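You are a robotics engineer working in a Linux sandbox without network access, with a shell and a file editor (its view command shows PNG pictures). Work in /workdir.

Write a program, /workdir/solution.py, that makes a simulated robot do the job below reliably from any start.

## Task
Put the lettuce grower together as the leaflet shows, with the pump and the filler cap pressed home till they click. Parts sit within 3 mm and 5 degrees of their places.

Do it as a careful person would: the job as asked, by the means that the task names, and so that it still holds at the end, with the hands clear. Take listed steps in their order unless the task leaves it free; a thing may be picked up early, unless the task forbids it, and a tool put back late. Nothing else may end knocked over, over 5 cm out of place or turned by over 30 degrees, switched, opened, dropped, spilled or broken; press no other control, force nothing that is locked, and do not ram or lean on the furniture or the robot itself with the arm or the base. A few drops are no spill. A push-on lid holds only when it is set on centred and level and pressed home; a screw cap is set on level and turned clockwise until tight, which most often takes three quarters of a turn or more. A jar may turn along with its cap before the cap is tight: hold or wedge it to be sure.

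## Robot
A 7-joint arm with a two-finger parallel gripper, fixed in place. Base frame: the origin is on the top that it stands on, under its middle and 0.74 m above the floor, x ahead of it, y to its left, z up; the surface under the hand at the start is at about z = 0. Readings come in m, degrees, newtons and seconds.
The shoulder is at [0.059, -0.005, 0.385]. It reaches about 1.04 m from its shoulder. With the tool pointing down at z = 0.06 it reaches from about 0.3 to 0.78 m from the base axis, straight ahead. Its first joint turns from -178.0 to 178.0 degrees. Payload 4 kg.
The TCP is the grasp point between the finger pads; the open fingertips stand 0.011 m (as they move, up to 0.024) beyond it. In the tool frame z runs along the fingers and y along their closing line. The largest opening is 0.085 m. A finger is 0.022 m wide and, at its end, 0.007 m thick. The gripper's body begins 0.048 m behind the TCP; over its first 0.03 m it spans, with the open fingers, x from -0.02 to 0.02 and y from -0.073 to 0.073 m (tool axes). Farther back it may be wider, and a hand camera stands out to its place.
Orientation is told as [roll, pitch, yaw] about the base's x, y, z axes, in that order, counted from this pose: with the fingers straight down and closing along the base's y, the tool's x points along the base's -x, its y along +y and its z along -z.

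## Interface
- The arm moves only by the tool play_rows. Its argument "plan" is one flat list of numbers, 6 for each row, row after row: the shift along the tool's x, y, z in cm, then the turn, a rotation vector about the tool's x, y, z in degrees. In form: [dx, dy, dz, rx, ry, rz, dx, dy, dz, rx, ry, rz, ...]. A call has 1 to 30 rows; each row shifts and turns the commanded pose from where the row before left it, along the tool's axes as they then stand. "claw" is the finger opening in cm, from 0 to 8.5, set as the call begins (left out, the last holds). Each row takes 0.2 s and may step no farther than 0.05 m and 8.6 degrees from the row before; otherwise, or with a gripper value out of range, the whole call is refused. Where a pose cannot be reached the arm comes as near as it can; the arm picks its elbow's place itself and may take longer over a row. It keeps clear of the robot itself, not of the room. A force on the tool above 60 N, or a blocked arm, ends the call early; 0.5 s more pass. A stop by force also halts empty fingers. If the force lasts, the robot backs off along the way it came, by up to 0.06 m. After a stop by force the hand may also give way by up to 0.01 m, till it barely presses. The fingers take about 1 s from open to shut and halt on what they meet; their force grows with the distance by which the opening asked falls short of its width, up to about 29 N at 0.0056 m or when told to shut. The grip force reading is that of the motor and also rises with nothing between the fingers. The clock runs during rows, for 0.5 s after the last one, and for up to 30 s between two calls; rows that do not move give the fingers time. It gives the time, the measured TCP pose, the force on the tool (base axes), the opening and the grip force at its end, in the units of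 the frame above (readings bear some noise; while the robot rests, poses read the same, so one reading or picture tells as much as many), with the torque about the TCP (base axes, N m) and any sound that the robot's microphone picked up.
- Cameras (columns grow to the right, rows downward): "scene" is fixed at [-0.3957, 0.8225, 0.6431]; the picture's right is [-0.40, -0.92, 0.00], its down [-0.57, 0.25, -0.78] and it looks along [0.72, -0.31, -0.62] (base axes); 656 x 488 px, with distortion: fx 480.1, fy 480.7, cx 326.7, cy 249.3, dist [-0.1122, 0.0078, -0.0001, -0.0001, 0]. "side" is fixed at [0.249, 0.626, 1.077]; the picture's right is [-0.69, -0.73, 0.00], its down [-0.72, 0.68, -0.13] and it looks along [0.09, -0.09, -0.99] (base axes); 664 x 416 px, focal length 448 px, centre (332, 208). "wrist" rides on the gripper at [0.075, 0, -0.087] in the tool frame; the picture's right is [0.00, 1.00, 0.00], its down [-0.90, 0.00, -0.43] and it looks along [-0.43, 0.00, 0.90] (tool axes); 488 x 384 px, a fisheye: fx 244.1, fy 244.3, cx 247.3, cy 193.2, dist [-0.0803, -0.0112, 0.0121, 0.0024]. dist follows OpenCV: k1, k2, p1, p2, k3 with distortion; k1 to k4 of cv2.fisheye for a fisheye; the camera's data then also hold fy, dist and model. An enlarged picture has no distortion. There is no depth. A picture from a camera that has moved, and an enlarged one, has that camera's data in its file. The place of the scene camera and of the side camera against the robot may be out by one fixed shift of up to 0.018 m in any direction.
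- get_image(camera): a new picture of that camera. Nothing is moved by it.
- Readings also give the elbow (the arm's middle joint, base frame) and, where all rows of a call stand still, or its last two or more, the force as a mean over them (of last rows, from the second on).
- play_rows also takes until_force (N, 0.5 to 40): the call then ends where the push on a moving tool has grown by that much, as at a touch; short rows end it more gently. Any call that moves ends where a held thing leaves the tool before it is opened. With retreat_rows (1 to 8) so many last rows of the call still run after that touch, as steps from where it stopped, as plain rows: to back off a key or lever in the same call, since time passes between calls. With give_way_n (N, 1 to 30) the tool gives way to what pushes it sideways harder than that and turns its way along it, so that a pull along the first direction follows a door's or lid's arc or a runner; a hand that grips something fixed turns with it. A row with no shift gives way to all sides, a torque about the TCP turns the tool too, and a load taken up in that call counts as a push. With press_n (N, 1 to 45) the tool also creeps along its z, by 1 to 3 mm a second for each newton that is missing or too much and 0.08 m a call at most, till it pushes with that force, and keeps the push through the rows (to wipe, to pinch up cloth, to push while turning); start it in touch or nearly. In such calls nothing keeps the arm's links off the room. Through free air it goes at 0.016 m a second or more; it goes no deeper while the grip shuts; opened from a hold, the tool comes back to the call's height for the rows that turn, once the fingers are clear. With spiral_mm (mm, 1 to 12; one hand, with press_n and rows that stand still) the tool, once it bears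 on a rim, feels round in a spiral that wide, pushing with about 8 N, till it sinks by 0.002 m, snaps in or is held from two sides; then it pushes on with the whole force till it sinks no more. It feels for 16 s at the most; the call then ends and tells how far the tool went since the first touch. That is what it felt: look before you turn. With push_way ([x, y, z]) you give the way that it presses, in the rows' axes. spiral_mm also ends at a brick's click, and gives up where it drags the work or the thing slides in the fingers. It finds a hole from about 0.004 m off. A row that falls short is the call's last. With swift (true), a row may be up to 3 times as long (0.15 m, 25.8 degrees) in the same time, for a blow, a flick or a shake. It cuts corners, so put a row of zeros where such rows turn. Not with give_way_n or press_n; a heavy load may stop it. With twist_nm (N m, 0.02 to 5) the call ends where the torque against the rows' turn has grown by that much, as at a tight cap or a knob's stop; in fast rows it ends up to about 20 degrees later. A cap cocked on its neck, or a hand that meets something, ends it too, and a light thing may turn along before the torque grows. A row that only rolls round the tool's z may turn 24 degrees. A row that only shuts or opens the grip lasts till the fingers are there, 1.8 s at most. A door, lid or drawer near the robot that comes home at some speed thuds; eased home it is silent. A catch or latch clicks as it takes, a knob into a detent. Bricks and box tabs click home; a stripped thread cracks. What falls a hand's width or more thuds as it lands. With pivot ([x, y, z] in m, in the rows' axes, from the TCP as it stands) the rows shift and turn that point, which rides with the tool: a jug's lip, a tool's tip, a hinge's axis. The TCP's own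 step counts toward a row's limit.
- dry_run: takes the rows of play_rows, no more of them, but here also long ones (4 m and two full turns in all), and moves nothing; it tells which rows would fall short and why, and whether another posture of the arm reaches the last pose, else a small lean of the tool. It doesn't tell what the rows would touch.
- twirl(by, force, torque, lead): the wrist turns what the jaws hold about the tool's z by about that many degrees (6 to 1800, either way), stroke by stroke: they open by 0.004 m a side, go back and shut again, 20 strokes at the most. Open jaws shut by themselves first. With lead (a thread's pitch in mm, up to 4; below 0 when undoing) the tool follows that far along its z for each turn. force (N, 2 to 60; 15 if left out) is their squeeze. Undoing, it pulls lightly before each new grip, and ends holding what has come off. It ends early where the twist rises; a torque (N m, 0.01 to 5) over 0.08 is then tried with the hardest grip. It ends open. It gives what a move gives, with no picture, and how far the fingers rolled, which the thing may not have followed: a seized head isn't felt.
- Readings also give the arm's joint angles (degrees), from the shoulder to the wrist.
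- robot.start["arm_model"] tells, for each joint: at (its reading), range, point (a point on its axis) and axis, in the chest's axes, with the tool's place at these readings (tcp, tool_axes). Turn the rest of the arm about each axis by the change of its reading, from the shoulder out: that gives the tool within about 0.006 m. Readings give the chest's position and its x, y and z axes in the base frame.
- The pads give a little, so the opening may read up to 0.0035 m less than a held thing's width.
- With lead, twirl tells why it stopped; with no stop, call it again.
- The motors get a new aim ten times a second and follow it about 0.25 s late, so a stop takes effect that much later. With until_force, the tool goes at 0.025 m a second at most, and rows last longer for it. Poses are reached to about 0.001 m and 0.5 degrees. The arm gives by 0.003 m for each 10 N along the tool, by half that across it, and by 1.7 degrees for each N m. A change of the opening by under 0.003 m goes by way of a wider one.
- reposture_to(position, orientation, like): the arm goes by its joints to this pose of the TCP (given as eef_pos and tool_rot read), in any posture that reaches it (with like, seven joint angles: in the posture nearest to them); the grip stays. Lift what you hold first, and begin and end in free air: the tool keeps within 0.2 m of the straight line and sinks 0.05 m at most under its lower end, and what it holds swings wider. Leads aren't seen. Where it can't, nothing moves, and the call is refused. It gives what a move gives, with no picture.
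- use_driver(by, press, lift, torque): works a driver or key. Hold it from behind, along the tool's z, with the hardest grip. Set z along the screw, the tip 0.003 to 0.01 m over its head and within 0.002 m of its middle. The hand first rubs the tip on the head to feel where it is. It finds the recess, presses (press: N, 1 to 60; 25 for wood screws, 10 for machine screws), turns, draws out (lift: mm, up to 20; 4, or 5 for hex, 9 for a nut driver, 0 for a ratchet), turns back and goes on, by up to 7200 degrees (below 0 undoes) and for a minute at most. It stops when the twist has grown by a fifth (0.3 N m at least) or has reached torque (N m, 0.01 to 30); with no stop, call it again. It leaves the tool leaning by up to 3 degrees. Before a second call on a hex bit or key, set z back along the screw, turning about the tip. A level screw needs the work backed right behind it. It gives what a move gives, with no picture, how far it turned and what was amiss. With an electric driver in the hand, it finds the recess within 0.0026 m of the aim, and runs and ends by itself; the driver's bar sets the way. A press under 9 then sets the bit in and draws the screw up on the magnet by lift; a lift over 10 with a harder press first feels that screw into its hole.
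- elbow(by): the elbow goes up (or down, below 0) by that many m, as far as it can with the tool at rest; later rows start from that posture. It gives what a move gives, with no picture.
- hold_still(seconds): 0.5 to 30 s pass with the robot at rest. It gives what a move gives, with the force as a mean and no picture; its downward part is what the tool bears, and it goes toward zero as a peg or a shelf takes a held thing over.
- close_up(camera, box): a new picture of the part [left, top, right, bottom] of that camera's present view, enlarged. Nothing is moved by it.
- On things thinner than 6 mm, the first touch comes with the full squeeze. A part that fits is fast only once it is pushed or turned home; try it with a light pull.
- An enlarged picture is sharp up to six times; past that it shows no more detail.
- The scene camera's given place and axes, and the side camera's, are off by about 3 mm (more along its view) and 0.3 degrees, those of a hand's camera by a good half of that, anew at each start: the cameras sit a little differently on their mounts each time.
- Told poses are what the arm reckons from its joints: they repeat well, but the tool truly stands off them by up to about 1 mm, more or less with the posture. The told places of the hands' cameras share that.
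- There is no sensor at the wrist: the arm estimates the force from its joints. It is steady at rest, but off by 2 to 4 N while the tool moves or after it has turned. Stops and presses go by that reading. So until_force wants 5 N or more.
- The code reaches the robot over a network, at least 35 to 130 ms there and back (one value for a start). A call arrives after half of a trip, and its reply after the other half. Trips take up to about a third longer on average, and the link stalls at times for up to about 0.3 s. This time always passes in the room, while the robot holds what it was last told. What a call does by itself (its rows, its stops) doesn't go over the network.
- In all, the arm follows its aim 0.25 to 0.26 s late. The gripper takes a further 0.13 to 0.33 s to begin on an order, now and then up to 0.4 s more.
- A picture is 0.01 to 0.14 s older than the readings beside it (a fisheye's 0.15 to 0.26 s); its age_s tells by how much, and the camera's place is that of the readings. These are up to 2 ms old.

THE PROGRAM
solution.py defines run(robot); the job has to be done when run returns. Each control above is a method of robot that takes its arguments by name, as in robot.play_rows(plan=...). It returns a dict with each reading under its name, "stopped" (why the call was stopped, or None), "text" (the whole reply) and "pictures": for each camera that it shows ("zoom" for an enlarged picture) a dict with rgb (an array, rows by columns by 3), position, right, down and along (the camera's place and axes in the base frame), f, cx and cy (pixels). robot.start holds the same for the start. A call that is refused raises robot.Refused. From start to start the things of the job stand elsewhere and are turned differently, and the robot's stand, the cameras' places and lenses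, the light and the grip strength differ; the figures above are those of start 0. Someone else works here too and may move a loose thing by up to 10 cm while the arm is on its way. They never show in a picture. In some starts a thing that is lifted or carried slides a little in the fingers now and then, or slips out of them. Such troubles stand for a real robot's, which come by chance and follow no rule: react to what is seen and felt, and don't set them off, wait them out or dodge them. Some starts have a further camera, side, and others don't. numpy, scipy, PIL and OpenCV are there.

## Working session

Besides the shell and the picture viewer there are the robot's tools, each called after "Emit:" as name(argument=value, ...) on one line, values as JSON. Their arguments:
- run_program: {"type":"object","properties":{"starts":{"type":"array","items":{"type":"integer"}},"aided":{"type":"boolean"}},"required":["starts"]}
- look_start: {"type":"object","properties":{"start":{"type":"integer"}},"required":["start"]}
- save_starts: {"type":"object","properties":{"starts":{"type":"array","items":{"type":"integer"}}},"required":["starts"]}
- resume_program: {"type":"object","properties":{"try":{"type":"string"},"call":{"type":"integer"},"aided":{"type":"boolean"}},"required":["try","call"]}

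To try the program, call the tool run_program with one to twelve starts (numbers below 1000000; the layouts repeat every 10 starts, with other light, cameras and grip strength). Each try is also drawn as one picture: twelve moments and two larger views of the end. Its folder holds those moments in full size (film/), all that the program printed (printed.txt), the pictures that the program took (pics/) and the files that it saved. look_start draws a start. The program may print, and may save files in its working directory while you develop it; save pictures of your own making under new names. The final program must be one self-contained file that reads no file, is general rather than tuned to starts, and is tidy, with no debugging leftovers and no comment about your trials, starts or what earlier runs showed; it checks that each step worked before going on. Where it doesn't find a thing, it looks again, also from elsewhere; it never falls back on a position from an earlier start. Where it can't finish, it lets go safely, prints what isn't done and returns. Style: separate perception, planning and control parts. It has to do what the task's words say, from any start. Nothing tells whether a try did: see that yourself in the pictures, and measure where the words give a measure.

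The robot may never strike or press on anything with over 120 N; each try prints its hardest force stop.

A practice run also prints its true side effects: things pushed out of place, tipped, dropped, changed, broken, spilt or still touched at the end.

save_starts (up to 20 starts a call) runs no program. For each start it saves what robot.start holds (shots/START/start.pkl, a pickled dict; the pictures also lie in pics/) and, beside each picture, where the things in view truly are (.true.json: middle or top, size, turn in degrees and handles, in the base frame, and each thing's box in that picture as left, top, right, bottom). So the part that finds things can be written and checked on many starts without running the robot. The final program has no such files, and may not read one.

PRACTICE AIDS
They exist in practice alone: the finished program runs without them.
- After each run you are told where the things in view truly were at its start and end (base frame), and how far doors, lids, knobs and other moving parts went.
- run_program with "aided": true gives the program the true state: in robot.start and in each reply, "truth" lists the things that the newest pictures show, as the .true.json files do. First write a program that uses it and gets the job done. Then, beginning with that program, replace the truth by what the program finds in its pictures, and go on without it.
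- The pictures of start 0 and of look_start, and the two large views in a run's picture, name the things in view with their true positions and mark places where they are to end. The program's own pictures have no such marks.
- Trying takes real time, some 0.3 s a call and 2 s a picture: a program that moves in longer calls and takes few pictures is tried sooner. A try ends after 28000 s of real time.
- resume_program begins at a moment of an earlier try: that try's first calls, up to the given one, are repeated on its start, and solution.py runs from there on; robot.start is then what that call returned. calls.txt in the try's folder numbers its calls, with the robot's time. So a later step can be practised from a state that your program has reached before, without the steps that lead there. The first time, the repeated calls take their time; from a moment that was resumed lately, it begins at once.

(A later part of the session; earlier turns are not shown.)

```bash
cd /workdir; cat src/d_control.py | sed -n 421,800p
```

```text
        """Looks closely for a part near a pose; gives a sighting that bears it out, or None."""
        views, solids = self.look_round(kind, pose), self.world.solids()
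        sighting = locate_post(pose, views, solids) if kind is POST else identify(kind, patch, views, solids)
        note("found " + kind.name, sighting, views, kind.outlines_at(sighting.pose), solids)
        if not plausible(kind, sighting, views, NO_BOXES, 0.4) or self.world.knows(kind, sighting.pose):
            return None
        if kind.mouth and not kind.has_heading(sighting.pose):
            zoom = self.eye.zoom(views[-1], sighting.pose.apply(kind.points))
            sighting.pose = way_up(kind, sighting.pose, zoom)
        return sighting

    def take_stock(self, views):
        """Sees whether the small parts near where one was lost have been pushed or knocked over."""
        world = self.world
        for part in [part for part in world.parts if not part.step and not part.kind.period]:
            if any(np.linalg.norm(part.pose.p - spot) < 130 for spot in world.trail):
                sighting = locate(part.kind, part.pose, views, span=14, others=world.solids(part))
                note("stock " + part.kind.name, sighting, views, part.kind.outlines_at(part.pose))
                if sighting.good(0.45):
                    part.pose = sighting.pose
                elif sighting.seen > 0.4:
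                    world.parts.remove(part)

    def hunt_post(self):
        """Looks for the post, from higher than it can stand, till pictures from all sides agree."""
        world, views = self.world, []
        for spots in ([*world.trail, *world.on_board(BOARD_SIGHTS)], world.on_board(TABLE_SIGHTS)):
            views += self.tour(spots, CRUISE_HEIGHT + 45)
            for guess in find_post(views, world.floors(), world.obstacles())[:2]:
                note("guess post", guess, views, POST.outlines)
                nearer = self.look_round(POST, guess.pose)
                sighting = locate_post(guess.pose, nearer + views, world.obstacles())
                note("found post", sighting, nearer + views, POST.outlines)
                if sighting.good(0.6):
                    return world.parts.append(Part(POST, sighting.pose))

    def hunt(self, kind):
        """Looks for a missing part, however it lies: where it was lost, then farther and farther."""
        world, tried = self.world, []
        if kind is POST:
            return self.hunt_post()
        for spots in filter(len, (world.trail, world.on_board(BOARD_SIGHTS), world.on_board(TABLE_SIGHTS))):
            views, sightings = self.tour(spots), []
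            if spots is world.trail:
                self.take_stock(views)
            guesses = [(patch, guess) for patch, guess
                       in fallen_patches(kind, views, world.floors(), world.solids(), world.trail)
                       if all(patch.apart(other)[0] > 20 for other in tried)
                       and not world.knows(kind, guess.pose)]
            for patch, guess in guesses[:3]:
                if all(sighting.support < 0.65 for sighting in sightings):
                    note("guess " + kind.name, guess, views, kind.outlines_at(guess.pose))
                    tried.append(patch)
                    sightings += filter(None, [self.examine(kind, patch, guess.pose)])
            if sightings:
                best = max(sightings, key=lambda sighting: sighting.support)
                return world.parts.append(Part(kind, best.pose))

    def confirm(self, part):
        """Sees how a part that was set down has come to rest."""
        kind, pose = part.kind, part.pose
        self.world.lose(part)
        patch = Pose.level(*pose.apply(kind.middle)[:2], kind.lowest(pose), pose.yaw)
        sighting = self.examine(kind, patch, pose)
        if sighting is None:
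            raise Mishap(f"the {kind.name} has not stayed where it was set down")
        part.pose = sighting.pose
        self.world.parts.append(part)


class Job:
    """Puts the grower together, part by part, checking each step."""

    def __init__(self, robot):
        self.arm, self.world = Arm(robot), World()
        self.pilot = Pilot(self.arm, self.world)
        self.scout = Scout(self.arm, self.pilot, self.world)

    # ---- taking and leaving parts ---------------------------------------------

    def plan(self, part, seat, world):
        """Plans how to take a part; of the fallen post, either end may become the top."""
        arm = self.arm
        for _ in range(2):
            plan = plan_fetch(arm.kinematics, world, part, seat, arm.joints, arm.aim, arm.width)
            if plan or part.kind is not POST or POST.stands(part.pose):
                return plan
            part.pose = POST.flipped(part.pose)

    def reach_for(self, part, seat):
        """Brings the open fingers round a part, looking again on the way in case it has moved."""
        arm, doubted = self.arm, False
        for _ in range(5):
            plan = self.plan(part, seat, self.world)
            if plan is None:
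                return None
            handling, trip = plan
            self.pilot.take(trip, width=handling.grip.opening)
            hover = arm.aim
            shift = self.scout.refind(part)
            if shift < 15:
                goal = part.pose @ handling.grip.pose
                arm.settle(goal.at_height(hover.p[2]))
                if not arm.feel_to(goal, force=9, step=5) and arm.tool.p[2] < goal.p[2] + 4:
                    arm.follow([[arm.tool.moved(1.5 * UP)]])
                arm.rest()
                if arm.tool.p[2] < goal.p[2] + 6 and (doubted and shift < 2
                                                      or self.scout.between_fingers(part)):
                    return handling
                note("descent", arm.reply["stopped"])
                self.pilot.lift_to(hover.p[2])
            doubted = shift < 15
        raise Mishap(f"the fingers cannot get round the {part.kind.name}")

    def take_hold(self, part, grip):
        arm, world = self.arm, self.world
        arm.set_fingers(0)
        if not -10 < arm.width - grip.width < 2.2:
            arm.set_fingers(grip.opening)
            self.pilot.lift_to(arm.tool.p[2] + hover_height(part.kind))
            raise Mishap(f"the fingers have not closed on the {part.kind.name}")
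        world.held, world.in_hand = part, in_fingers(arm.tool.inverse() @ part.pose, grip)
        if part.kind is POST and POST.stands(part.pose):
            self.draw_out()

    def draw_out(self):
        """Eases the post up out of its holder, turning the hand a little where it binds."""
        arm, start = self.arm, self.arm.aim
        for turn in (0, 0, 2, -2, 4, -4, 6, -6):
            turned = start.nudged(self.world.held.pose, (0, 0, 0, 0, 0, turn))
            arm.follow([[turned.at_height(arm.tool.p[2])]], step=2)
            arm.feel_to(turned.moved((POST.entry + 5) * UP), force=7, step=4)
            self.pilot.check_hold()
            note("draw", f"{turn} {arm.tool.p[2] - start.p[2]:.1f} {arm.reply['contact_force']}")
            if arm.tool.p[2] > start.p[2] + POST.entry - 3:
                return
        raise Mishap("the post sticks in its holder")

    def let_go(self, pose):
        part, self.world.held = self.world.held, None
        part.pose = pose
        self.arm.set_fingers(self.arm.width + RELEASE)
        self.pilot.follow([[self.arm.aim.moved(hover_height(part.kind) * UP)]])

    def set_down(self, pose):
        """Lowers the held part till it touches down at about this pose, and lets it go."""
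        arm, kind = self.arm, self.world.held.kind
        goal = pose @ self.world.in_hand.inverse()
        self.pilot.travel(goal.moved(aiming_height(kind) * UP))
        if arm.feel_to(goal.moved(8 * UP), force=7, step=4):
            arm.feel_to(goal.moved(-10 * UP), force=6, step=1.5)
        self.pilot.check_hold()
        note("set down", f"{arm.tool.p[2] - goal.p[2]:.1f} {arm.reply['contact_force']}")
        self.let_go(pose)

    def clear_way(self, part, seat):
        """Stands a loose neighbour that hems in a part or its seat somewhere else."""
        others = self.world.in_the_way(part, seat)
        for other in others if self.plan(part, seat, self.world.without(others)) else ():
            handling = self.reach_for(other, None)
            if handling:
                self.take_hold(other, handling.grip)
                return self.set_down(handling.rest)
        raise Mishap(f"no grip on the {part.kind.name} is free and within reach")

    def fetch(self, part, step):
        """Takes a part so that it can be fitted, first standing it up or freeing it if need be."""
        seat = self.world.seat_of(step)
        for _ in range(5):
            handling = self.reach_for(part, seat)
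            if handling is None:
                self.clear_way(part, seat)
                continue
            self.take_hold(part, handling.grip)
            if handling.fits:
                return handling
            self.set_down(handling.rest)
            self.scout.confirm(part)
        raise Mishap(f"the {part.kind.name} cannot be taken the right way up")

    # ---- fitting parts ----------------------------------------------------------

    def line_up(self, step, yaw):
        """Brings the held part over its seat; gives the tool's pose at which it will be home."""
        kind, world, lift = step.kind, self.world, aiming_height(step.kind) * UP

        def home():
            return seated_tool(kind, world.seat_of(step), world.in_hand.inverse(), yaw)

        for _ in range(4):
            if kind is DECK:
                self.pilot.travel(home().moved(lift + world.tank.R @ (0, -125, 0)))
                self.scout.refind_tank([self.scout.eye.look()], least=5)
            self.pilot.travel(home().moved(lift))
            view = self.scout.eye.look()
            self.scout.check_in_hand(view)
            if kind is not DECK:
                self.scout.refind_tank([view], least=0 if world.fitted(DECK) else 3.5)
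            if kind is POST:
                self.scout.refind_socket(view)
            distance, angle = self.arm.aim.apart(home().moved(lift))
            if distance < 8 and angle < 3:
                return home()
        raise Mishap(f"the {kind.name} cannot be lined up")

    def lower_into(self, kind, goal, search):
        """Lowers the held part to its seat, feeling for it if asked; tells how proud it stands."""
        arm = self.arm
        arm.settle(goal.moved((kind.entry + 12) * UP))
        self.pilot.check_hold()
        arm.feel_to(goal.moved(-6 * UP), force=13 if kind.clicks else 7)
        if search and abs(arm.tool.p[2] - goal.p[2] - kind.entry) < 5:
            self.pilot.check_hold()
            arm.feel_round()
            note("spiral", arm.reply["text"][-300:])
            arm.feel_to(arm.tool.at_height(goal.p[2] - 6), force=7)
        self.pilot.check_hold()
        return arm.tool.p[2] - goal.p[2]

    def insert(self, step, yaw):
        """Lines the held part up and lowers it till it is home.

        A spiral would turn the long post in the fingers, so it is aimed anew instead:
        the touch on the rim tells how high it is held, and later tries are a little aside.
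        """
        kind, arm, world = step.kind, self.arm, self.world
        for attempt, aside in enumerate((0, 0, 2, -2, 4, -4)):
            try:
                goal = self.line_up(step, yaw)
            except Blocked:
                self.scout.refind_tank()
                continue
            if kind is POST:
                goal = goal.moved(aside * world.tank.R[:, 0])
            proud = self.lower_into(kind, goal, search=attempt and kind is not POST)
            note("insert", f"proud {proud:.1f} F {arm.reply['contact_force']} click {arm.clicked}")
            if -4.5 < proud < (25 if kind is POST else 3.5) or kind.clicks and arm.clicked:
                return
            if kind is POST and proud > kind.entry - 8:
                world.in_hand = world.in_hand @ Pose(p=(kind.entry - 1 - proud) * UP)
            self.pilot.lift_to(goal.p[2] + aiming_height(kind))
        raise Mishap(f"the {kind.name} does not go into its place")

    def straighten_post(self, step):
        """Shifts the held hood along the tank till the post under it, which has play, is upright."""
        along = self.world.tank.R[:, 0]
        offset = ((self.world.tank @ step.seat).p - (self.arm.tool @ self.world.in_hand).p) @ along
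        self.arm.follow([[self.arm.aim.moved(np.clip(offset, -3, 3) * along)]], step=1)

    def press_home(self, part, seat, force):
        """Presses on a part's top with the shut fingers."""
        arm = self.arm
        top = seat.apply(part.kind.points[:, 2].max() * UP)
        goal = Pose(hand_axes(self.world.tank.yaw + 180), top + fingertip(10) * UP)
        arm.set_fingers(0)
        self.pilot.travel(goal.moved(35 * UP))
        arm.feel_to(goal.moved(-(3 + 0.4 * force) * UP), force=force)
        note("press", f"{arm.tool.p[2] - goal.p[2]:.1f} {arm.reply['contact_force']} {arm.clicked}")
        self.pilot.lift_to(goal.p[2] + 60)
        arm.set_fingers(60)

    def finish_seating(self, part, step):
        """Presses a part that has not clicked, or the post where it stands proud."""
        seat = self.world.seat_of(step)
        if part.step and part.kind.clicks and not self.arm.clicked:
            for force in (25, 40):
                if not self.arm.clicked:
                    self.press_home(part, seat, force)
            self.scout.check_seat(part, step)
        elif part.kind is POST and part in self.world.loose(POST) and part.pose.tilt < 4:
            self.press_home(part, part.pose, 15)
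            self.scout.check_seat(part, step)
        part.clicked = self.arm.clicked

    def do_step(self, step):
        kind, world = step.kind, self.world
        if world.missing(kind):
            self.scout.hunt(kind)
        if not world.loose(kind):
            raise Mishap(f"no loose {kind.name} is to be seen")
        part = world.next_part(kind)
        self.arm.clicked = False
        if kind is DECK:
            self.scout.refind_tank(self.scout.look_round(TANK, world.tank))
        try:
            handling = self.fetch(part, step)
        except Mishap:
            if not world.held and part in world.parts:
                world.lose(part)
            raise
        self.insert(step, handling.place.yaw)
        if kind is HOOD:
            self.straighten_post(step)
        self.let_go(world.seat_of(step))
        self.scout.check_seat(part, step, from_here=True)
        self.finish_seating(part, step)
        if not part.step:
            raise Mishap(f"the {kind.name} does not sit in its place")

    # ---- the job as a whole -----------------------------------------------------

    def after_slip(self):
        """Sees where a part that has left the fingers is, and whether it has knocked a dome off."""
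        world, part, spot = self.world, self.world.held, self.arm.tool.p
        step = world.open_steps()[0]
        world.held = None
        world.lose(part, spot)
        self.arm.set_fingers(5)
        self.pilot.lift_to(spot[2] + 40)
        self.pilot.rise()
        self.arm.set_fingers(MAX_OPENING)
        if part.kind is step.kind and np.linalg.norm((world.seat_of(step).p - spot)[:2]) < 60:
            found = Part(part.kind, part.pose)
            world.parts.append(found)
            self.scout.check_seat(found, step)
            self.finish_seating(found, step)
        if world.missing(part.kind):
            self.scout.hunt(part.kind)
        for dome in () if world.missing(POST) else world.fitted(DOME):
            self.scout.check_seat(dome, dome.step)

    def empty_hand(self):
        """Sets down whatever a step that went wrong has left in the fingers."""
        arm, world = self.arm, self.world
        arm.rest()
        if self.pilot.has_lost_hold():
            return self.after_slip()
        grip, lift = world.in_hand.inverse(), aiming_height(world.held.kind) * UP
        places = (pose for pose in parking_places(world, arm.aim, arm.width)
                  if self.pilot.plan_trip((pose @ grip).moved(lift)))
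        self.set_down(next(places, world.held.pose))

    def advance(self):
        """Does what is next."""
        if self.world.held:
            self.empty_hand()
        elif not self.world.surveyed:
            self.scout.survey()
        else:
            self.do_step(self.world.open_steps()[0])

    def withdraw(self):
        """Leaves anything still held on what is under it, and takes the hand clear."""
        arm = self.arm
        try:
            if self.world.held:
                arm.feel_to(arm.aim.at_height(0), force=6, step=4)
                self.let_go(arm.tool @ self.world.in_hand)
            self.pilot.rise()
        except (Mishap, arm.robot.Refused) as mishap:
            print("The hand is not clear:", mishap)

    def report(self):
        steps = self.world.open_steps()
        if steps:
            print("Not fitted:", ", ".join(step.kind.name for step in steps))
        for part in self.world.fitted():
            if part.kind.clicks and not part.clicked:
                print(f"The {part.kind.name} is in its place, but no click was heard.")
        if not steps:
            print("The grower is put together.")

    def run(self):
        failures = {}
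        while self.world.open_steps() and max(failures.values(), default=0) < 7:
            step = self.world.open_steps()[0]
            try:
                self.advance()
            except Exception as mishap:     # a refused call or a degenerate fit is a setback too
                note("mishap", str(mishap))
                print(f"Setback with the {step.kind.name}: {mishap}")
                failures[step] = failures.get(step, 0) + 1
                self.arm.aim = self.arm.tool
        self.withdraw()
        self.report()


def run(robot):
    Job(robot).run()
```

```bash
cd /workdir; cat src/a_kit.py
```

```text
"""Assembles the lettuce grower in the order of its leaflet.

The file has four parts: geometry and the kit's shapes, perception (wrist
camera), planning (grips, postures, paths) and control (moves and the job).
Lengths are in mm, angles in degrees and poses in the base frame unless noted.
"""
import copy
import itertools
from dataclasses import dataclass, field, replace

import cv2
import numpy as np
from scipy.spatial import ConvexHull
from scipy.spatial.transform import Rotation


# =============================================================================
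# Geometry
# =============================================================================

UP = np.array([0.0, 0.0, 1.0])
FINGERS_DOWN = np.diag([-1.0, 1.0, -1.0])


def rotation(vector):
    return Rotation.from_rotvec(vector, degrees=True).as_matrix()


def rotation_vector(matrix):
    return Rotation.from_matrix(matrix).as_rotvec(degrees=True)


def unit(vectors):
    return vectors / (np.linalg.norm(vectors, axis=-1, keepdims=True) + 1e-12)


def wrap(angle, period=360.0):
    return (angle + period / 2) % period - period / 2


def bearing(vector):
    return np.degrees(np.arctan2(vector[1], vector[0]))


def ramp(values, low, high):
    return np.clip((values - low) / (high - low), 0.0, 1.0)


class Pose:
    """A rigid placement: axes R (as columns) and origin p."""

    def __init__(self, R=np.eye(3), p=(0, 0, 0)):
        self.R = np.array(R, float)
        self.p = np.array(p, float)

    @staticmethod
    def level(x, y, z, yaw=0.0):
        return Pose(rotation(yaw * UP), (x, y, z))

    def __matmul__(self, other):
        R = self.R @ other.R
        return Pose(1.5 * R - 0.5 * R @ R.T @ R, self.apply(other.p))   # keeps the axes square

    def apply(self, points):
        return np.asarray(points, float) @ self.R.T + self.p

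    def inverse(self):
        return Pose(self.R.T, -self.p @ self.R)

    def moved(self, shift):
        return Pose(self.R, self.p + shift)

    def at_height(self, z):
        return Pose(self.R, (self.p[0], self.p[1], z))

    def nudged(self, frame, twist):
        """This pose, shifted by twist[:3] and turned by twist[3:] in the given frame."""
        return frame @ Pose(rotation(twist[3:]), twist[:3]) @ frame.inverse() @ self

    def apart(self, other):
        """The distance and the angle to another pose."""
        return (np.linalg.norm(self.p - other.p),
                np.linalg.norm(rotation_vector(self.R.T @ other.R)))

    @property
    def yaw(self):
        return np.degrees(np.arctan2(-self.R[0, 1], self.R[1, 1]))

    @property
    def tilt(self):
        return np.degrees(np.arccos(np.clip(self.R[2, 2], -1, 1)))


def hand_axes(yaw, lean=0.0):
    """Tool axes; a positive lean tips the fingers away from the camera's side."""
    return rotation(yaw * UP) @ rotation([0, -lean, 0]) @ FINGERS_DOWN


def tipped(heading, tilt):
    """The axes of a part whose top is tipped towards a heading."""
    return rotation(heading * UP) @ rotation([0, tilt, 0])


class Boxes:
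    """A set of oriented boxes, for clearance and line-of-sight tests."""

    def __init__(self, R, centre, half):
        self.R, self.centre, self.half = R, centre, half

    @staticmethod
    def of(extents):
        """Boxes from rows of (x0, x1, y0, y1, z0, z1)."""
        ends = np.array(extents, float).reshape(-1, 3, 2)
        return Boxes(np.tile(np.eye(3), (len(ends), 1, 1)), ends.mean(2),
                     np.abs(ends[..., 1] - ends[..., 0]) / 2)

    def at(self, pose):
        return Boxes(pose.R @ self.R, pose.apply(self.centre), self.half)

    def __add__(self, other):
        return Boxes(np.concatenate([self.R, other.R]),
                     np.concatenate([self.centre, other.centre]),
                     np.concatenate([self.half, other.half]))

    def corners(self):
        signs = np.array(list(itertools.product((-1, 1), repeat=3)))
        return np.vstack([centre + signs * half @ R.T
                          for R, centre, half in zip(self.R, self.centre, self.half)])

    def lowest(self):
        return (self.centre[:, 2] - (np.abs(self.R[:, 2]) * self.half).sum(1)).min()

    def gap(self, other, enough=60.0):
        """The least separation from the other boxes (negative where they overlap)."""
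        offset = other.centre[None] - self.centre[:, None]
        bulk = np.linalg.norm(self.half, axis=1)[:, None] + np.linalg.norm(other.half, axis=1)
        i, j = np.nonzero(np.linalg.norm(offset, axis=2) < bulk + enough)
        if not len(i):
            return enough
        a, b = self.R[i].transpose(0, 2, 1), other.R[j].transpose(0, 2, 1)
        crossed = np.cross(a[:, :, None], b[:, None]).reshape(-1, 9, 3)
        crossed = unit(crossed) * (np.linalg.norm(crossed, axis=2, keepdims=True) > 1e-3)
        axes = np.concatenate([a, b, crossed], axis=1)
        gaps = (np.abs(axes @ offset[i, j][..., None])
                - np.abs(axes @ self.R[i]) @ self.half[i][..., None]
                - np.abs(axes @ other.R[j]) @ other.half[j][..., None])[..., 0]
        gaps[~axes.any(2)] = -np.inf
        return min(enough, gaps.max(1).min())

    def hide(self, eye, points):
        """Which of the points have a box between them and the eye."""
        hidden = np.zeros(len(points), bool)
        rays = points - eye
        for R, centre, half in zip(self.R, self.centre, self.half):
            origin, way = (eye - centre) @ R, rays @ R + 1e-9
            a, b = (-half - origin) / way, (half - origin) / way
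            enter, leave = np.minimum(a, b).max(1), np.maximum(a, b).min(1)
            hidden |= (enter < leave) & (enter < 1) & (leave > 0)
        return hidden


NO_BOXES = Boxes.of([])


# =============================================================================
# The robot's hand and stand, and the kit
# =============================================================================

MAX_OPENING = 85.0
CAMERA_IN_HAND = np.array([75.0, 0.0, -87.0])
MAST_AXIS, MAST_RADIUS = np.array([-55.0, 175.0]), 32.0
STAND = Boxes.of([(-92, 122, -122, 222, 60, 102), (-88, -22, 142, 208, 60, 1200),
                  (-10, 130, -70, 70, 0, 450)])
WRIST_AND_CAMERA = Boxes.of([(-43, 43, -45, 45, -320, -95), (35, 98, -45, 45, -160, -85)])
BOARD_TOP = 12.0


def fingertip(width):
    """How far the fingertips stand beyond the TCP at this opening."""
    return 24.0 - 57.2 + np.sqrt(57.2 ** 2 - (width / 2 - 4.6) ** 2)


def finger_boxes(width):
    """The fingers and the palm, in the tool frame."""
    half, tip = width / 2, fingertip(width)
    boxes = [(-37, 37, -38, 38, -100, -65)]
    for side in (-1, 1):
        boxes += [(-11, 11, side * half, side * (half + 7.5), tip - 38, tip),
                  (-14, 14, side * (half + 1), side * (half + 16), tip - 48, tip - 20),
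                  (-20, 20, side * (half + 1), side * min(half + 36, 73), tip - 72, tip - 48),
                  (-20, 20, side * half / 2, side * (half / 2 + 55), -95, tip - 60)]
    return Boxes.of(boxes)


def hand_boxes(width):
    """The whole hand, in the tool frame."""
    return finger_boxes(width) + WRIST_AND_CAMERA


def circle(radius, z, x=0.0):
    angle = np.linspace(0, 2 * np.pi, 48, endpoint=False)
    return np.stack([x + radius * np.cos(angle), radius * np.sin(angle), np.full(48, z)], 1)


def oblong(half_x, half_y, radius, z, x=0.0, y=0.0):
    corners = []
    for quarter, (sx, sy) in enumerate([(1, 1), (-1, 1), (-1, -1), (1, -1)]):
        angle = (quarter + np.linspace(0, 1, 7)) * np.pi / 2
        corners.append(np.stack([x + sx * (half_x - radius) + radius * np.cos(angle),
                                 y + sy * (half_y - radius) + radius * np.sin(angle),
                                 np.full(7, z)], 1))
    return np.vstack(corners)


# Cues weigh the logarithms of red, green and blue; each is higher inside an outline than outside.
BLUER, GREENER, PALER = (-1, 0, 1), (-1, 1.6, -0.6), (0, 0, 1)
DARKER, DULLER, BROWNER = (-0.33, -0.33, -0.33), (-1, 0, 0), (0.5, -1, -0.5)
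ANY_EDGE = None


class Outline:
    """A convex feature whose silhouette shows as an edge of the given cue."""

    def __init__(self, cue, *curves):
        self.cue = cue
        self.points = np.vstack(curves)
        self.breadth = np.ptp(self.points, axis=0)[:2].min()
        self.merges_with = []


def joined(*outlines):
    """Outlines of the pieces of one body, which show no edge where they overlap."""
    for outline in outlines:
        outline.merges_with = [other for other in outlines if other is not outline]
    return list(outlines)


@dataclass(eq=False)
class Kind:
    """A kind of part, described in its own frame: origin at its foot, z up."""
    name: str
    colour: str
    size: tuple                 # half length, half width and height of its main body
    outlines: list
    solid: Boxes
    swatch: np.ndarray          # points on it that have its colour
    period: float = 0.0         # the turn after which it looks the same; 0 if it is round
    width: float = 0.0          # its width between the fingers
    pinch: tuple = (0, 0, 0)    # where the fingertips end
    grip_yaws: tuple = ()       # yaws of the hand against the part, if it is not round
    leans: tuple = (0, 10, -10, 18, -18, 25, -25)
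    holds: tuple = ()           # pinch, yaw and width of grips that can move it but not fit it
    entry: float = 0.0          # how far its foot goes past the mouth of its place
    clicks: bool = False
    lying: float = 0.0          # its tilt when it lies on its side; 0 if it cannot
    fallen: list = None         # its outlines when it does not stand upright
    waists: tuple = ()          # heights at which it is then gripped
    mouth: Outline = None       # what alone tells that it is upside down

    def __post_init__(self):
        self.fallen = self.fallen or self.outlines
        self.points = (self.solid.corners() if self.period
                       else np.vstack([0 * UP, *(outline.points for outline in self.fallen)]))
        self.middle = self.size[2] / 2 * UP

    def stands(self, pose):
        return pose.tilt < (25 if self.lying else 60)

    def outlines_at(self, pose):
        return self.outlines if self.stands(pose) else self.fallen

    def has_heading(self, pose):
        """Whether a turn about the vertical changes how the part looks."""
        return bool(self.period) or 25 < pose.tilt < 155

    def shift(self, a, b):
        """How far apart two poses of it are, in mm or, for a turn, in degrees that matter as much."""
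        distance = np.linalg.norm(a.apply(self.middle) - b.apply(self.middle))
        return max(distance, a.apart(b)[1] * (1 if self.period else 0.3))

    def flipped(self, pose):
        return pose @ Pose(rotation([180, 0, 0]), 2 * self.middle)

    def lowest(self, pose):
        return pose.apply(self.points)[:, 2].min()

    def resting(self, axes, spot):
        """The pose with these axes that has its middle over a spot and touches the level there."""
        pose = Pose(axes, spot - axes @ self.middle)
        return pose.moved((spot[2] - self.lowest(pose)) * UP)


HOLES = (42.0, -28.0, -98.0)
SOCKET_Y = 75.0
SOCKET = Outline(PALER, oblong(17, 13, 4, 71, y=SOCKET_Y))

TANK = Kind(
    "tank", "white", (140, 62, 78), period=360,
    outlines=[Outline(PALER, oblong(140, 62, 18, 78)),
              Outline(DARKER, oblong(137, 59, 15, 78)),
              SOCKET,
              Outline(BLUER, circle(24.5, 17, x=98), circle(24.5, 4, x=98))],
    solid=Boxes.of([(-140, 140, 58, 62, 0, 76), (-140, 140, -62, -58, 0, 76),
                    (136, 140, -62, 62, 0, 76), (-140, -136, -62, 62, 0, 76),
                    (-17, 17, 62, 88, 0, 70)]),
    swatch=oblong(90, 35, 10, 40))
DECK = Kind(
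    "deck", "grey", (140, 62, 12), period=360,
    outlines=[Outline(DULLER, oblong(140, 62, 18, 11.7), oblong(140, 62, 18, 8)),
              Outline(GREENER, oblong(27.5, 2.5, 1, 30.5, 7.3, -43),
                      oblong(29, 3.8, 2, 29, 7.3, -43), oblong(29, 3.8, 2, 12, 7.3, -43))]
    + [Outline(ANY_EDGE, circle(19, 12, x=x)) for x in HOLES],
    solid=Boxes.of([(-140, 140, -62, 62, 0, 10), (-22, 36, -47, -39, 10, 30),
                    (92, 118, -13, 13, 10, 24)]),
    swatch=oblong(125, 28, 10, 12),
    width=8, pinch=(7, -43, 13.5), grip_yaws=(180, 0), leans=(0, 10, -10), entry=8,
    holds=(((7, -43, 22), 90, 58),))
HOOD = Kind(
    "hood", "white", (112, 22, 25), period=360,
    outlines=[Outline(PALER, oblong(112, 22.2, 9, 25)),
              Outline(ANY_EDGE, oblong(16, 12, 3, 24.5, y=SOCKET_Y))]
    + [Outline(DARKER, oblong(1.4, 11.6, 1.3, 25.2, x=12.5 * (i + 0.5))) for i in range(-8, 8)],
    solid=Boxes.of([(-115, 115, -25, 25, 0, 24), (-17, 17, 25, 88, 0, 24)]),
    swatch=np.vstack([oblong(105, 17, 4, 25), oblong(10, 24, 8, 24, y=56)]),
    width=34, pinch=(0, 38, 3), grip_yaws=(90, -90), leans=(0, 10, -10), entry=21,
    holds=(((-45, 0, 9), 0, 50), ((45, 0, 9), 0, 50)))
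POST = Kind(
    "post", "metal", (12, 8, 220), period=180,
    outlines=[Outline(ANY_EDGE, oblong(11.9, 7.9, 1.8, 0), oblong(11.9, 7.9, 1.8, 218.3),
                      oblong(10.4, 6.4, 0.5, 220.4))],
    solid=Boxes.of([(-12, 12, -8, 8, 0, 220)]), swatch=circle(4, 220),
    width=16, pinch=(0, 0, 168), grip_yaws=(0, 180), leans=(25, 32, 39, 45), entry=51,
    lying=90, waists=(172,))
PUMP = Kind(
    "pump", "blue", (20, 20, 36),
    outlines=[Outline(BLUER, circle(20, 31.5), circle(16, 36)),
              Outline(DULLER, circle(20, 2.3), circle(20, 31.5), circle(16, 36))],
    solid=Boxes.of([(-20, 20, -20, 20, 0, 36), (-5, 5, -5, 5, 36, 48)]), swatch=circle(13, 36),
    width=40, pinch=(0, 0, 20), leans=(0, 10), entry=9, clicks=True,
    lying=90, waists=(20,),
    fallen=joined(Outline(DULLER, circle(19.7, 2.3), circle(19.7, 31.5), circle(16, 35)),
                  Outline(DULLER, circle(5, 36), circle(5, 48))))
CAP = Kind(
    "filler cap", "blue", (17.4, 17.4, 16),
    outlines=[Outline(BLUER, circle(17.4, 14.3), circle(17.1, 15.8)),
              Outline(DULLER, circle(17.4, 1), circle(17.4, 14.3), circle(17.1, 15.8))],
    solid=Boxes.of([(-17, 17, -17, 17, 0, 16)]), swatch=circle(11, 16),
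    width=35, pinch=(0, 0, 3.5), leans=(0, 10, 18), entry=12, clicks=True,
    lying=90, waists=(15, 1), mouth=Outline(DARKER, circle(14.8, 0)),
    fallen=[Outline(cue, circle(17.4, 0), circle(17.4, 15.8)) for cue in (BLUER, DULLER)])
BASKET = Kind(
    "basket", "green", (24, 24, 55),
    outlines=[Outline(DARKER, circle(16.9, 55.4)),
              Outline(GREENER, circle(24, 40.3), circle(24, 43.5), circle(19.4, 55.4))],
    solid=Boxes.of([(-17, 17, -17, 17, 0, 39), (-24, 24, -24, 24, 39, 42),
                    (-20, 20, -20, 20, 42, 54)]),
    swatch=circle(18, 52),
    width=40, pinch=(0, 0, 44.5), entry=38,
    lying=75, waists=(39,),
    fallen=joined(Outline(GREENER, circle(12, 0), circle(17.5, 40)),
                  Outline(GREENER, circle(24, 40.3), circle(24, 42.5)),
                  Outline(GREENER, circle(20, 43), circle(19.8, 55))))
POD = Kind(
    "pod", "brown", (14.8, 14.8, 62),
    outlines=[Outline(BROWNER, circle(9.8, 0), circle(14.9, 49.4), circle(14.9, 61.7))],
    solid=Boxes.of([(-15, 15, -15, 15, 0, 62)]), swatch=circle(9, 45),
    width=30, pinch=(0, 0, 52.5), entry=51, lying=84, waists=(47,))
DOME = Kind(
    "dome", "milky", (23.6, 23.6, 37.2),
    outlines=[Outline(PALER, circle(22, 37.1)),
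              Outline(ANY_EDGE, circle(23.6, 0), circle(23.8, 31.5), circle(22, 37.1))],
    solid=Boxes.of([(-24, 24, -24, 24, 0, 37)]), swatch=circle(15, 37),
    width=48, pinch=(0, 0, 15.5), entry=12, lying=90, waists=(18.5,))

KIT = {TANK: 1, PUMP: 1, DECK: 1, CAP: 1, BASKET: 3, POD: 3, DOME: 3, POST: 1, HOOD: 1}

# The board's middle and half size, and its body, in the frame of the tank as it stands at first.
BOARD_MIDDLE, BOARD_HALF = Pose(p=(10, -45, 0)), (430, 165)
BOARD = Boxes.of([(-420, 440, -210, 120, -12, -6)])

# The board's rail and, behind it, the room that the leaflet on its easel may take (tank frame).
BEHIND_TANK = Boxes.of([(-450, 450, 107, 121, -12, 27), (-400, 400, 140, 450, -12, 50),
                        (-400, 400, 185, 450, -12, 140), (-400, 400, 225, 450, -12, 262)])
```

```bash
cd /workdir; ls runs/058_start24121 runs/057_start24121 | head -40; cat runs/058_start24121/printed.txt | head -40; python3 dev/calls.py 058_start24121 0 60 j | cut -c1-260; cat dev/calls.py
```

```text
runs/057_start24121:
calls.txt
film
film.png
pics
printed.txt
solution.py

runs/058_start24121:
calls.txt
film
film.png
pics
printed.txt
rec.pkl
solution.py
2 Setback with the pump: the arm stopped short: stopped in row 1: the arm was blocked (arm near the robot's body); the commanded pose is now the measured one
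6 Setback with the pump: the arm stopped short: stopped in row 1: the arm was blocked (arm near the robot's body); the commanded pose is now the measured one
10 Setback with the pump: the arm stopped short: stopped in row 2: the arm was blocked (arm near the robot's body); the commanded pose is now the measured one
24 Setback with the pump: the arm stopped short: stopped in row 9: the arm was blocked (arm near the robot's body); the commanded pose is now the measured one
36 Setback with the pump: the arm stopped short: stopped in row 8: the arm was blocked (arm near the robot's body); the commanded pose is now the measured one
48 Setback with the pump: the arm stopped short: stopped in row 10: the arm was blocked (arm near the robot's body); the commanded pose is now the measured one
60 Setback with the pump: the arm stopped short: stopped in row 12: the arm was blocked (arm near the robot's body); the commanded pose is now the measured one
Not fitted: pump, deck, filler cap, basket, basket, basket, pod, pod, pod, dome, dome, dome, post, hood
0 get_image
1 play 7  [ 52.3 457.2 359. ] [0.1, 0.0, 0.0] F [0.9, -0.4, -1.1] w85.0 [87 23 -5 87  2 70 87]  stopped in row 1: the arm was blocked (arm ne
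2 get_image
3 get_image
4 get_image
5 play 7  [ 52.3 457.2 359. ] [0.1, 0.0, 0.0] F [-0.5, -0.9, 0.2] w85.0 [87 23 -5 87  2 70 87]  stopped in row 1: the arm was blocked (arm ne
6 get_image
7 get_image
8 get_image
9 play 7  [ 52.3 457.3 361.3] [0.2, 0.0, 0.1] F [-0.4, 0.0, 0.4] w85.0 [87 22 -6 87  2 71 87]  stopped in row 2: the arm was blocked (arm ne
10 get_image
11 get_image
12 get_image
13 play 7  [ 64.4 486.6 428.4] [-0.2, 0.0, -9.9] F [0.2, -2.0, -0.1] w85.0 [86 25 -5 71  2 85 79]  
14 get_image
15 play 16  [385.  309.2 348.7] [0.0, -0.3, -109.7] F [-1.4, -4.0, 3.7] w85.0 [58 22 21 90 -8 69 35]  
16 get_image
17 play 13  [655.7 231.  349.4] [0.0, -0.3, -131.0] F [-1.5, -5.6, 4.1] w85.0 [ 29  51  26  38 -20  93  36]  
18 get_image
19 play 9  [563.1 394.1 348.1] [0.1, -0.3, -114.0] F [-0.7, -5.7, 4.8] w85.0 [ 45  51  24  39 -18  93  35]  
20 get_image
21 play 9  [383.7 403.5 348.5] [-0.1, -0.1, -101.5] F [-0.1, -5.8, 3.3] w85.0 [ 64  32  22  76 -12  75  37]  
22 get_image
23 play 14  [193.8 412.2 349. ] [0.0, -0.3, -81.6] F [-0.3, -3.7, 3.2] w85.0 [82 20 14 93 -5 68 32]  stopped in row 9: the arm was blocked (arm ne
24 get_image
25 get_image
26 get_image
27 play 12  [388.5 313.5 349.8] [-0.2, -0.1, -109.6] F [-0.6, -5.9, 4.3] w85.0 [ 60  23  24  89 -10  70  36]  
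28 get_image
29 play 13  [656.6 231.4 349.2] [-0.2, -0.1, -130.8] F [-1.3, -6.4, 4.6] w85.0 [ 30  52  28  38 -22  93  37]  
30 get_image
31 play 9  [564.4 394.4 350. ] [0.1, 0.0, -113.9] F [-1.2, -4.6, 4.1] w85.0 [ 46  51  26  38 -20  93  36]  
32 get_image
33 play 9  [384.5 403.7 349.6] [0.0, 0.1, -101.5] F [-0.3, -4.5, 3.3] w85.0 [ 65  32  24  76 -13  75  38]  
34 get_image
35 play 14  [209.2 415.6 349.9] [0.0, 0.2, -83.2] F [0.0, -4.7, 3.7] w85.0 [83 21 18 92 -7 68 33]  stopped in row 8: the arm was blocked (arm ne
36 get_image
37 get_image
38 get_image
39 play 12  [389.8 312.9 349.7] [0.0, -0.1, -109.4] F [-2.0, -5.0, 4.2] w85.0 [ 62  24  27  89 -11  70  38]  
40 get_image
41 play 13  [657.7 231.4 349.6] [0.0, 0.1, -130.6] F [-1.6, -5.6, 4.3] w85.0 [ 30  52  31  38 -24  94  38]  
42 get_image
43 play 9  [564.  394.8 349.5] [0.0, 0.1, -114.0] F [-1.4, -6.3, 4.2] w85.0 [ 46  51  26  39 -20  93  36]  
44 get_image
45 play 9  [383.3 404.1 349.1] [-0.1, 0.2, -101.5] F [-0.3, -4.8, 3.6] w85.0 [ 67  32  27  76 -14  75  39]  
46 get_image
47 play 14  [167.6 407.8 349.6] [0.3, 0.1, -78.4] F [-0.5, -4.7, 4.0] w85.0 [84 18 11 96 -4 66 30]  stopped in row 10: the arm was blocked (arm n
48 get_image
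49 get_image
50 get_image
51 play 13  [388.1 313.2 349.5] [-0.1, 0.0, -109.6] F [-0.2, -6.2, 4.2] w85.0 [59 23 23 90 -9 69 36]  
52 get_image
53 play 13  [657.1 231.2 349.7] [-0.1, 0.0, -130.8] F [-0.4, -5.0, 4.3] w85.0 [ 29  52  27  38 -21  93  36]  
54 get_image
55 play 9  [564.3 394.8 349.4] [0.1, -0.1, -113.8] F [0.4, -5.2, 4.4] w85.0 [ 45  51  24  38 -19  93  36]  
56 get_image
57 play 9  [383.9 403.2 348.9] [0.0, 0.0, -101.6] F [-0.7, -5.2, 3.8] w85.0 [ 64  32  23  76 -12  75  37]  
58 get_image
59 play 14  [111.5 388.3 349.9] [0.3, 0.0, -71.5] F [-0.4, -3.8, 3.9] w85.0 [ 85  14   4 100  -1  65  27]  stopped in row 12: the arm was blocked (arm n
from lib import *
r=Rec(sys.argv[1])
for i in range(int(sys.argv[2]),min(len(r.calls),int(sys.argv[3]))):
    n,kw,rep=r.calls[i]
    if 'eef_pos' in rep:
        p=np.array(kw.get('plan',[])).reshape(-1,6)
        print(i,n[:4],len(p),{k:v for k,v in kw.items() if k not in('plan','position','orientation','like')} or '',np.array(rep['eef_pos'])*1000,rep['tool_rot'],'F',rep['contact_force'],'w%.1f'%(1000*rep['width']),np.array(rep['joint angles']).round().astype(int) if len(sys.argv)>4 else '',rep.get('heard') or '',(rep['stopped'] or '')[:45])
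    else: print(i,n)
```

Emit:
look_start(start=24121)

```text
time_s: 0.0
eef_pos: [0.0518, 0.4571, 0.3585]
tool_rot: [0.0, 0.0, 0.0]
contact_force: [0.0, 0.0, 0.0]
wrist_torque: [0.0, 0.0, 0.0]
width: 0.085
finger_force: 0.0
joint angles: [87.4, 22.7, -5.0, 87.0, 2.0, 70.4, 87.4]
elbow: [0.0731, 0.162, 0.7731]
chest position: [0.0001, 0.0, 0.3848]
chest axes: [[1.0, 0.0004, 0.0], [-0.0004, 1.0, 0.0], [0.0, 0.0, 1.0]]
pictures: runs/059_start24121/pics/000_scene.png, runs/059_start24121/pics/000_wrist.png, runs/059_start24121/pics/000_side.png
```

View /workdir/runs/059_start24121/pics/000_scene.png

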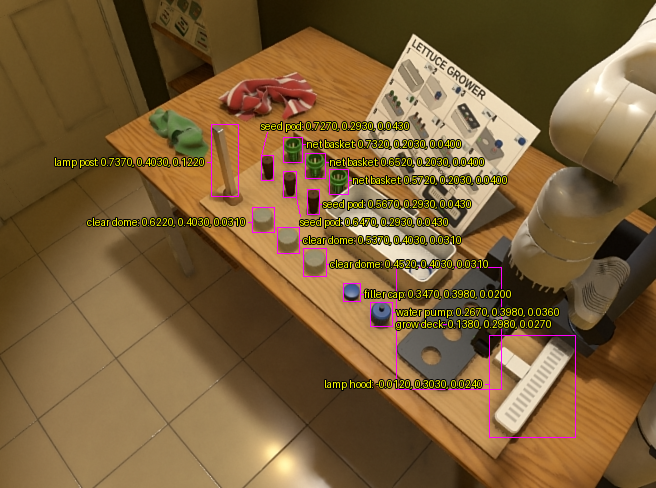

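View /workdir/runs/059_start24121/pics/000_side.png

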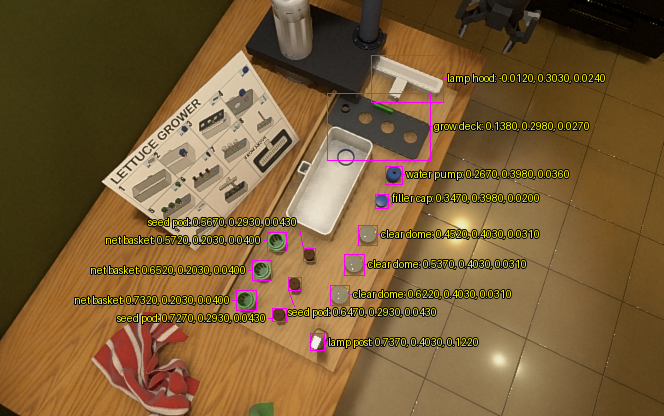

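```bash
cd /workdir; cat dev/lib.py; cat dev/shim.py; grep -l "near the robot" runs/*/printed.txt runs/*/calls.txt 2>/dev/null | head -30; head -12 runs/058_start24121/calls.txt | cut -c1-400
```

```text
import sys,pickle,time,json
src=''.join(open(f'/workdir/src/{n}.py').read() for n in('a_kit','b_perception','c_planning','d_control'))
import os,tempfile
_d=tempfile.mkdtemp(); open(_d+'/sol_mod.py','w').write(src); sys.path.insert(0,_d)
from sol_mod import *
import sol_mod as S
np.set_printoptions(precision=1,suppress=True,linewidth=160)
def toolpose(pos,rot): return Pose(Rotation.from_euler('xyz',rot,degrees=True).as_matrix()@FINGERS_DOWN,np.array(pos)*1000)
def oldview(p,mount): return View(p,toolpose(*p['tool'][:2]),p['tool'][2]*1000,mount)
def overlay(view,items,size=488,crop=None):
    im=np.ascontiguousarray(np.asarray(view.picture['rgb'])[...,::-1]); im=np.clip((im/255.)**0.7*255,0,255).astype(np.uint8)
    x0,y0,w=0,0,max(im.shape[:2])
    if crop is not None:
        c=view.project(crop[0]); w=2*crop[1]*view.focal/np.linalg.norm(crop[0]-view.camera.p); x0,y0=c[0]-w/2,c[1]-w/2
    k=size/w
    im=cv2.warpAffine(im,np.array([[k,0,-x0*k],[0,k,-y0*k]]),(size,size),flags=cv2.INTER_CUBIC)
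    for it in items:
        outs,pose=it[:2]; others=it[2] if len(it)>2 else NO_BOXES
        for o in outs:
            sp,n,_=silhouette(o,pose,view,others)
            if len(sp)<3: continue
            off,g=find_edges(view,sp,n,o.cue,1.5)
            ok=np.abs(np.nan_to_num(off,nan=99))<np.maximum(1,0.55*np.linalg.norm(g,axis=1))
            for u,gd in zip((view.project(sp)-[x0,y0])*k,ok): cv2.circle(im,tuple(int(round(t)) for t in u),1 if size>300 else 0,(255,255,0) if gd else (255,0,255),-1)
    return im
def mont(T,c=3,out='/workdir/v.png'):
    T=T+[np.zeros_like(T[0])]*(-len(T)%c)
    cv2.imwrite(out,np.vstack([np.hstack(T[i:i+c]) for i in range(0,len(T),c)]))
def label(im,t): cv2.putText(im,t,(3,14),0,0.45,(0,255,255)); return im
def fmt(s): return f'({s.pose.p[0]:.1f},{s.pose.p[1]:.1f},{s.pose.p[2]:.1f} y{s.pose.yaw:.1f}) s{s.support:.2f} f{s.firmness:.2f} v{s.seen:.2f}'
NAMES={'tank':'grower tank','pump':'water pump','deck':'grow deck','filler cap':'filler cap','basket':'net basket','pod':'seed pod','dome':'clear dome','post':'lamp post','hood':'lamp hood'}
CENTRE={'tank':(0,13,39),'pump':(0,0,24),'deck':(0,0,15),'filler cap':(0,0,8),'basket':(0,0,27.5),'pod':(0,0,31),'dome':(0,0,19),'post':(0,0,110),'hood':(0,31,12.3)}
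KINDS={k.name:k for k in KIT}
class Rec:
    def __init__(s,run):
        import glob
        s.dir=sorted(glob.glob(f'/workdir/runs/{run}*'))[0]; s.d=pickle.load(open(s.dir+'/rec.pkl','rb')); s.calls=s.d['calls']; s.notes=s.d['notes']
    def reply(s,i):
        r=dict(s.calls[i][2] if i is not None else s.d['start'])
        if r.get('pictures'): r['pictures']={k:{**p,'rgb':cv2.imdecode(p['rgb'],1)} for k,p in r['pictures'].items()}
        return r
    def view(s,i,mount=None):
        r=s.reply(i); p=list(r['pictures'].values())[0]; p['call']=i
        j=i
        while j>=0 and 'eef_pos' not in s.calls[j][2]: j-=1
        q=s.calls[j][2] if j>=0 else s.d['start']
        return View(p,toolpose(q['eef_pos'],q['tool_rot']),q['width']*1000,s.mount() if mount is None else mount)
    def mount(s): return [n['mount'] for n in s.notes if 'mount' in n][-1].copy()
    def views(s,n): return [s.view(v[0],n['mount']+n['dmount']) for v in n['views']]
def kind_of(tag): return next((k for k in NAMES if tag.endswith(k)),None)
def true_err(name,pose,truth):
    c=pose.apply(CENTRE[name]); L=[t for t in truth or [] if t['name']==NAMES[name]]
    if not L: return None
    t=min(L,key=lambda t:np.linalg.norm(np.array(t['centre'])*1000-c))
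    return c-np.array(t['centre'])*1000,wrap(pose.yaw-t['yaw'],KINDS[name].period) if KINDS[name].period else 0,t['tilt']
def line(n):
    if 'text' in n: return f"{n['call']:4d} {n['tag']}: {n['text']}"
    P=Pose(*n['pose']); o=f"{n['call']:4d} {n['tag']:17s} s{n['q'][0]:.2f} f{n['q'][1]:.2f} v{n['q'][2]:.2f}"
    k=kind_of(n['tag']); e=true_err(k,P,n['truth']) if k else None
    o+=f" err {e[0]} y{e[1]:.1f} tilt {P.tilt:.1f}/{e[2]}" if e else f" at {P.p} y{P.yaw:.1f}"
    if n['was']: o+=f" d {P.p-n['was'][1]}"
    if n['dmount'].any(): o+=f" m {np.array2string(n['dmount'],precision=2)}"
    return o
def picture(r,n,vi=0,size=340):
    v=r.views(n)[vi]; outs=[Outline(c,p) for c,p in n['outlines']]; P=Pose(*n['pose'])
    pts=P.apply(np.vstack([o.points for o in outs])); R=np.ptp(pts,axis=0).max()
    crop=(pts.mean(0),R*0.9) if v.fisheye and R<100 else None
    return label(overlay(v,[(outs,P,Boxes(*n['others']))],size,crop),f"{n['call']} {n['tag']} {n['q'][0]:.2f}")
def world_of(n):
    s=n['snap']; P=lambda p:p and Pose(*p); w=World(); w.tank,w.first_tank=P(s['tank']),P(s.get('first',s['tank']))
    w.parts=[Part(KINDS[k],P(a),None if st is None else w.steps[st]) for k,a,st,*h in s['parts']]
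    w.held=next((p for p,q in zip(w.parts,s['parts']) if q[3]),None); w.in_hand=P(s['in_hand']); return w
S.note=lambda *a,**k:None


# ---- development shim ----
import sys, pickle, traceback, time as _time
REC = dict(calls=[], notes=[])
_STATE = dict(truth={}, job=None)


class _Recorder:
    def __init__(self, robot):
        self._r = robot; self.start = robot.start; self.Refused = robot.Refused
        REC['start'] = self._slim(robot.start)

    def _slim(self, r):
        r = dict(r)
        if 'pictures' in r:
            r['pictures'] = {k: {**p, 'rgb': cv2.imencode('.png', np.ascontiguousarray(p['rgb']), [cv2.IMWRITE_PNG_COMPRESSION, 1])[1]} for k, p in r['pictures'].items()}
        return r

    def __getattr__(self, name):
        def call(**kw):
            r = getattr(self._r, name)(**kw)
            for p in (r.get('pictures') or {}).values(): p['call'] = len(REC['calls'])
            if r.get('truth') and r.get('pictures'): _STATE['truth'] = r['truth']
            REC['calls'].append((name, kw, self._slim(r)))
            if r.get('heard') or (r.get('stopped') and 'until_force' not in kw):
                note('event', f"{name} heard={r.get('heard')} stopped={str(r.get('stopped'))[:120]} w={r.get('width')} at={r.get('eef_pos')}")
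            return r
        return call


def _snapshot(job):
    P = lambda p: p and (p.R.copy(), p.p.copy()); w = job.world
    return dict(tank=P(w.tank), first=P(w.first_tank), parts=[(p.kind.name, P(p.pose), p.step and w.steps.index(p.step), p is w.held) for p in w.parts],
                in_hand=P(w.in_hand), aim=P(job.arm.aim), mount=job.scout.eye.mount.copy())


def _restore(job, snap):
    P = lambda p: p and Pose(*p); w = job.world
    kinds = {k.name: k for k in KIT}
    w.tank, w.first_tank = P(snap['tank']), P(snap['first'])
    w.parts = [Part(kinds[n], P(a), None if s is None else w.steps[s]) for n, a, s, h in snap['parts']]
    w.held = next((p for p, s in zip(w.parts, snap['parts']) if s[3]), None)
    w.in_hand = P(snap['in_hand']); job.scout.eye.mount[:] = snap['mount']


def note(tag, s=None, views=(), outlines=None, others=NO_BOXES, was=None):
    d = dict(tag=tag, call=len(REC['calls']), truth=_STATE['truth'])
    if isinstance(s, Sighting):
        box = lambda b: (b.R, b.centre, b.half)
        d.update(pose=(s.pose.R, s.pose.p), q=(s.support, s.firmness, s.seen), mount=_STATE['job'].scout.eye.mount.copy(), dmount=s.mount,
                 views=[(v.picture.get('call'), v.tool.R, v.tool.p) for v in views], outlines=[(o.cue, o.points) for o in outlines], others=box(others),
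                 was=None if was is None else (was.R, was.p))
    else:
        d['text'] = str(s)
    d['snap'] = _snapshot(_STATE['job'])
    REC['notes'].append(d)
    if tag == 'mishap':
        print(len(REC['calls']), end=' ')
        if not isinstance(sys.exc_info()[1], Mishap): print(traceback.format_exc()[-700:])
        _STATE['job'].arm.robot.get_image(camera='scene')
        _STATE['job'].arm.robot.get_image(camera='wrist')


def run(robot):
    job = _STATE['job'] = Job(_Recorder(robot))
    try:
        globals().get('experiment', Job.run)(job)
    except Exception:
        print(traceback.format_exc()[-900:])
    finally:
        REC['end'] = robot.get_image(camera='scene').get('truth')
        pickle.dump(REC, open('rec.pkl', 'wb'))
runs/057_start24121/printed.txt
runs/058_start24121/printed.txt
1 0.1 s get_image
2 1.8 s play_rows
3 1.9 s get_image
4 2.0 s get_image
5 2.0 s get_image
6 4.0 s play_rows
7 4.0 s get_image
8 4.1 s get_image
9 4.2 s get_image
10 6.2 s play_rows
11 6.2 s get_image
12 6.4 s get_image
```

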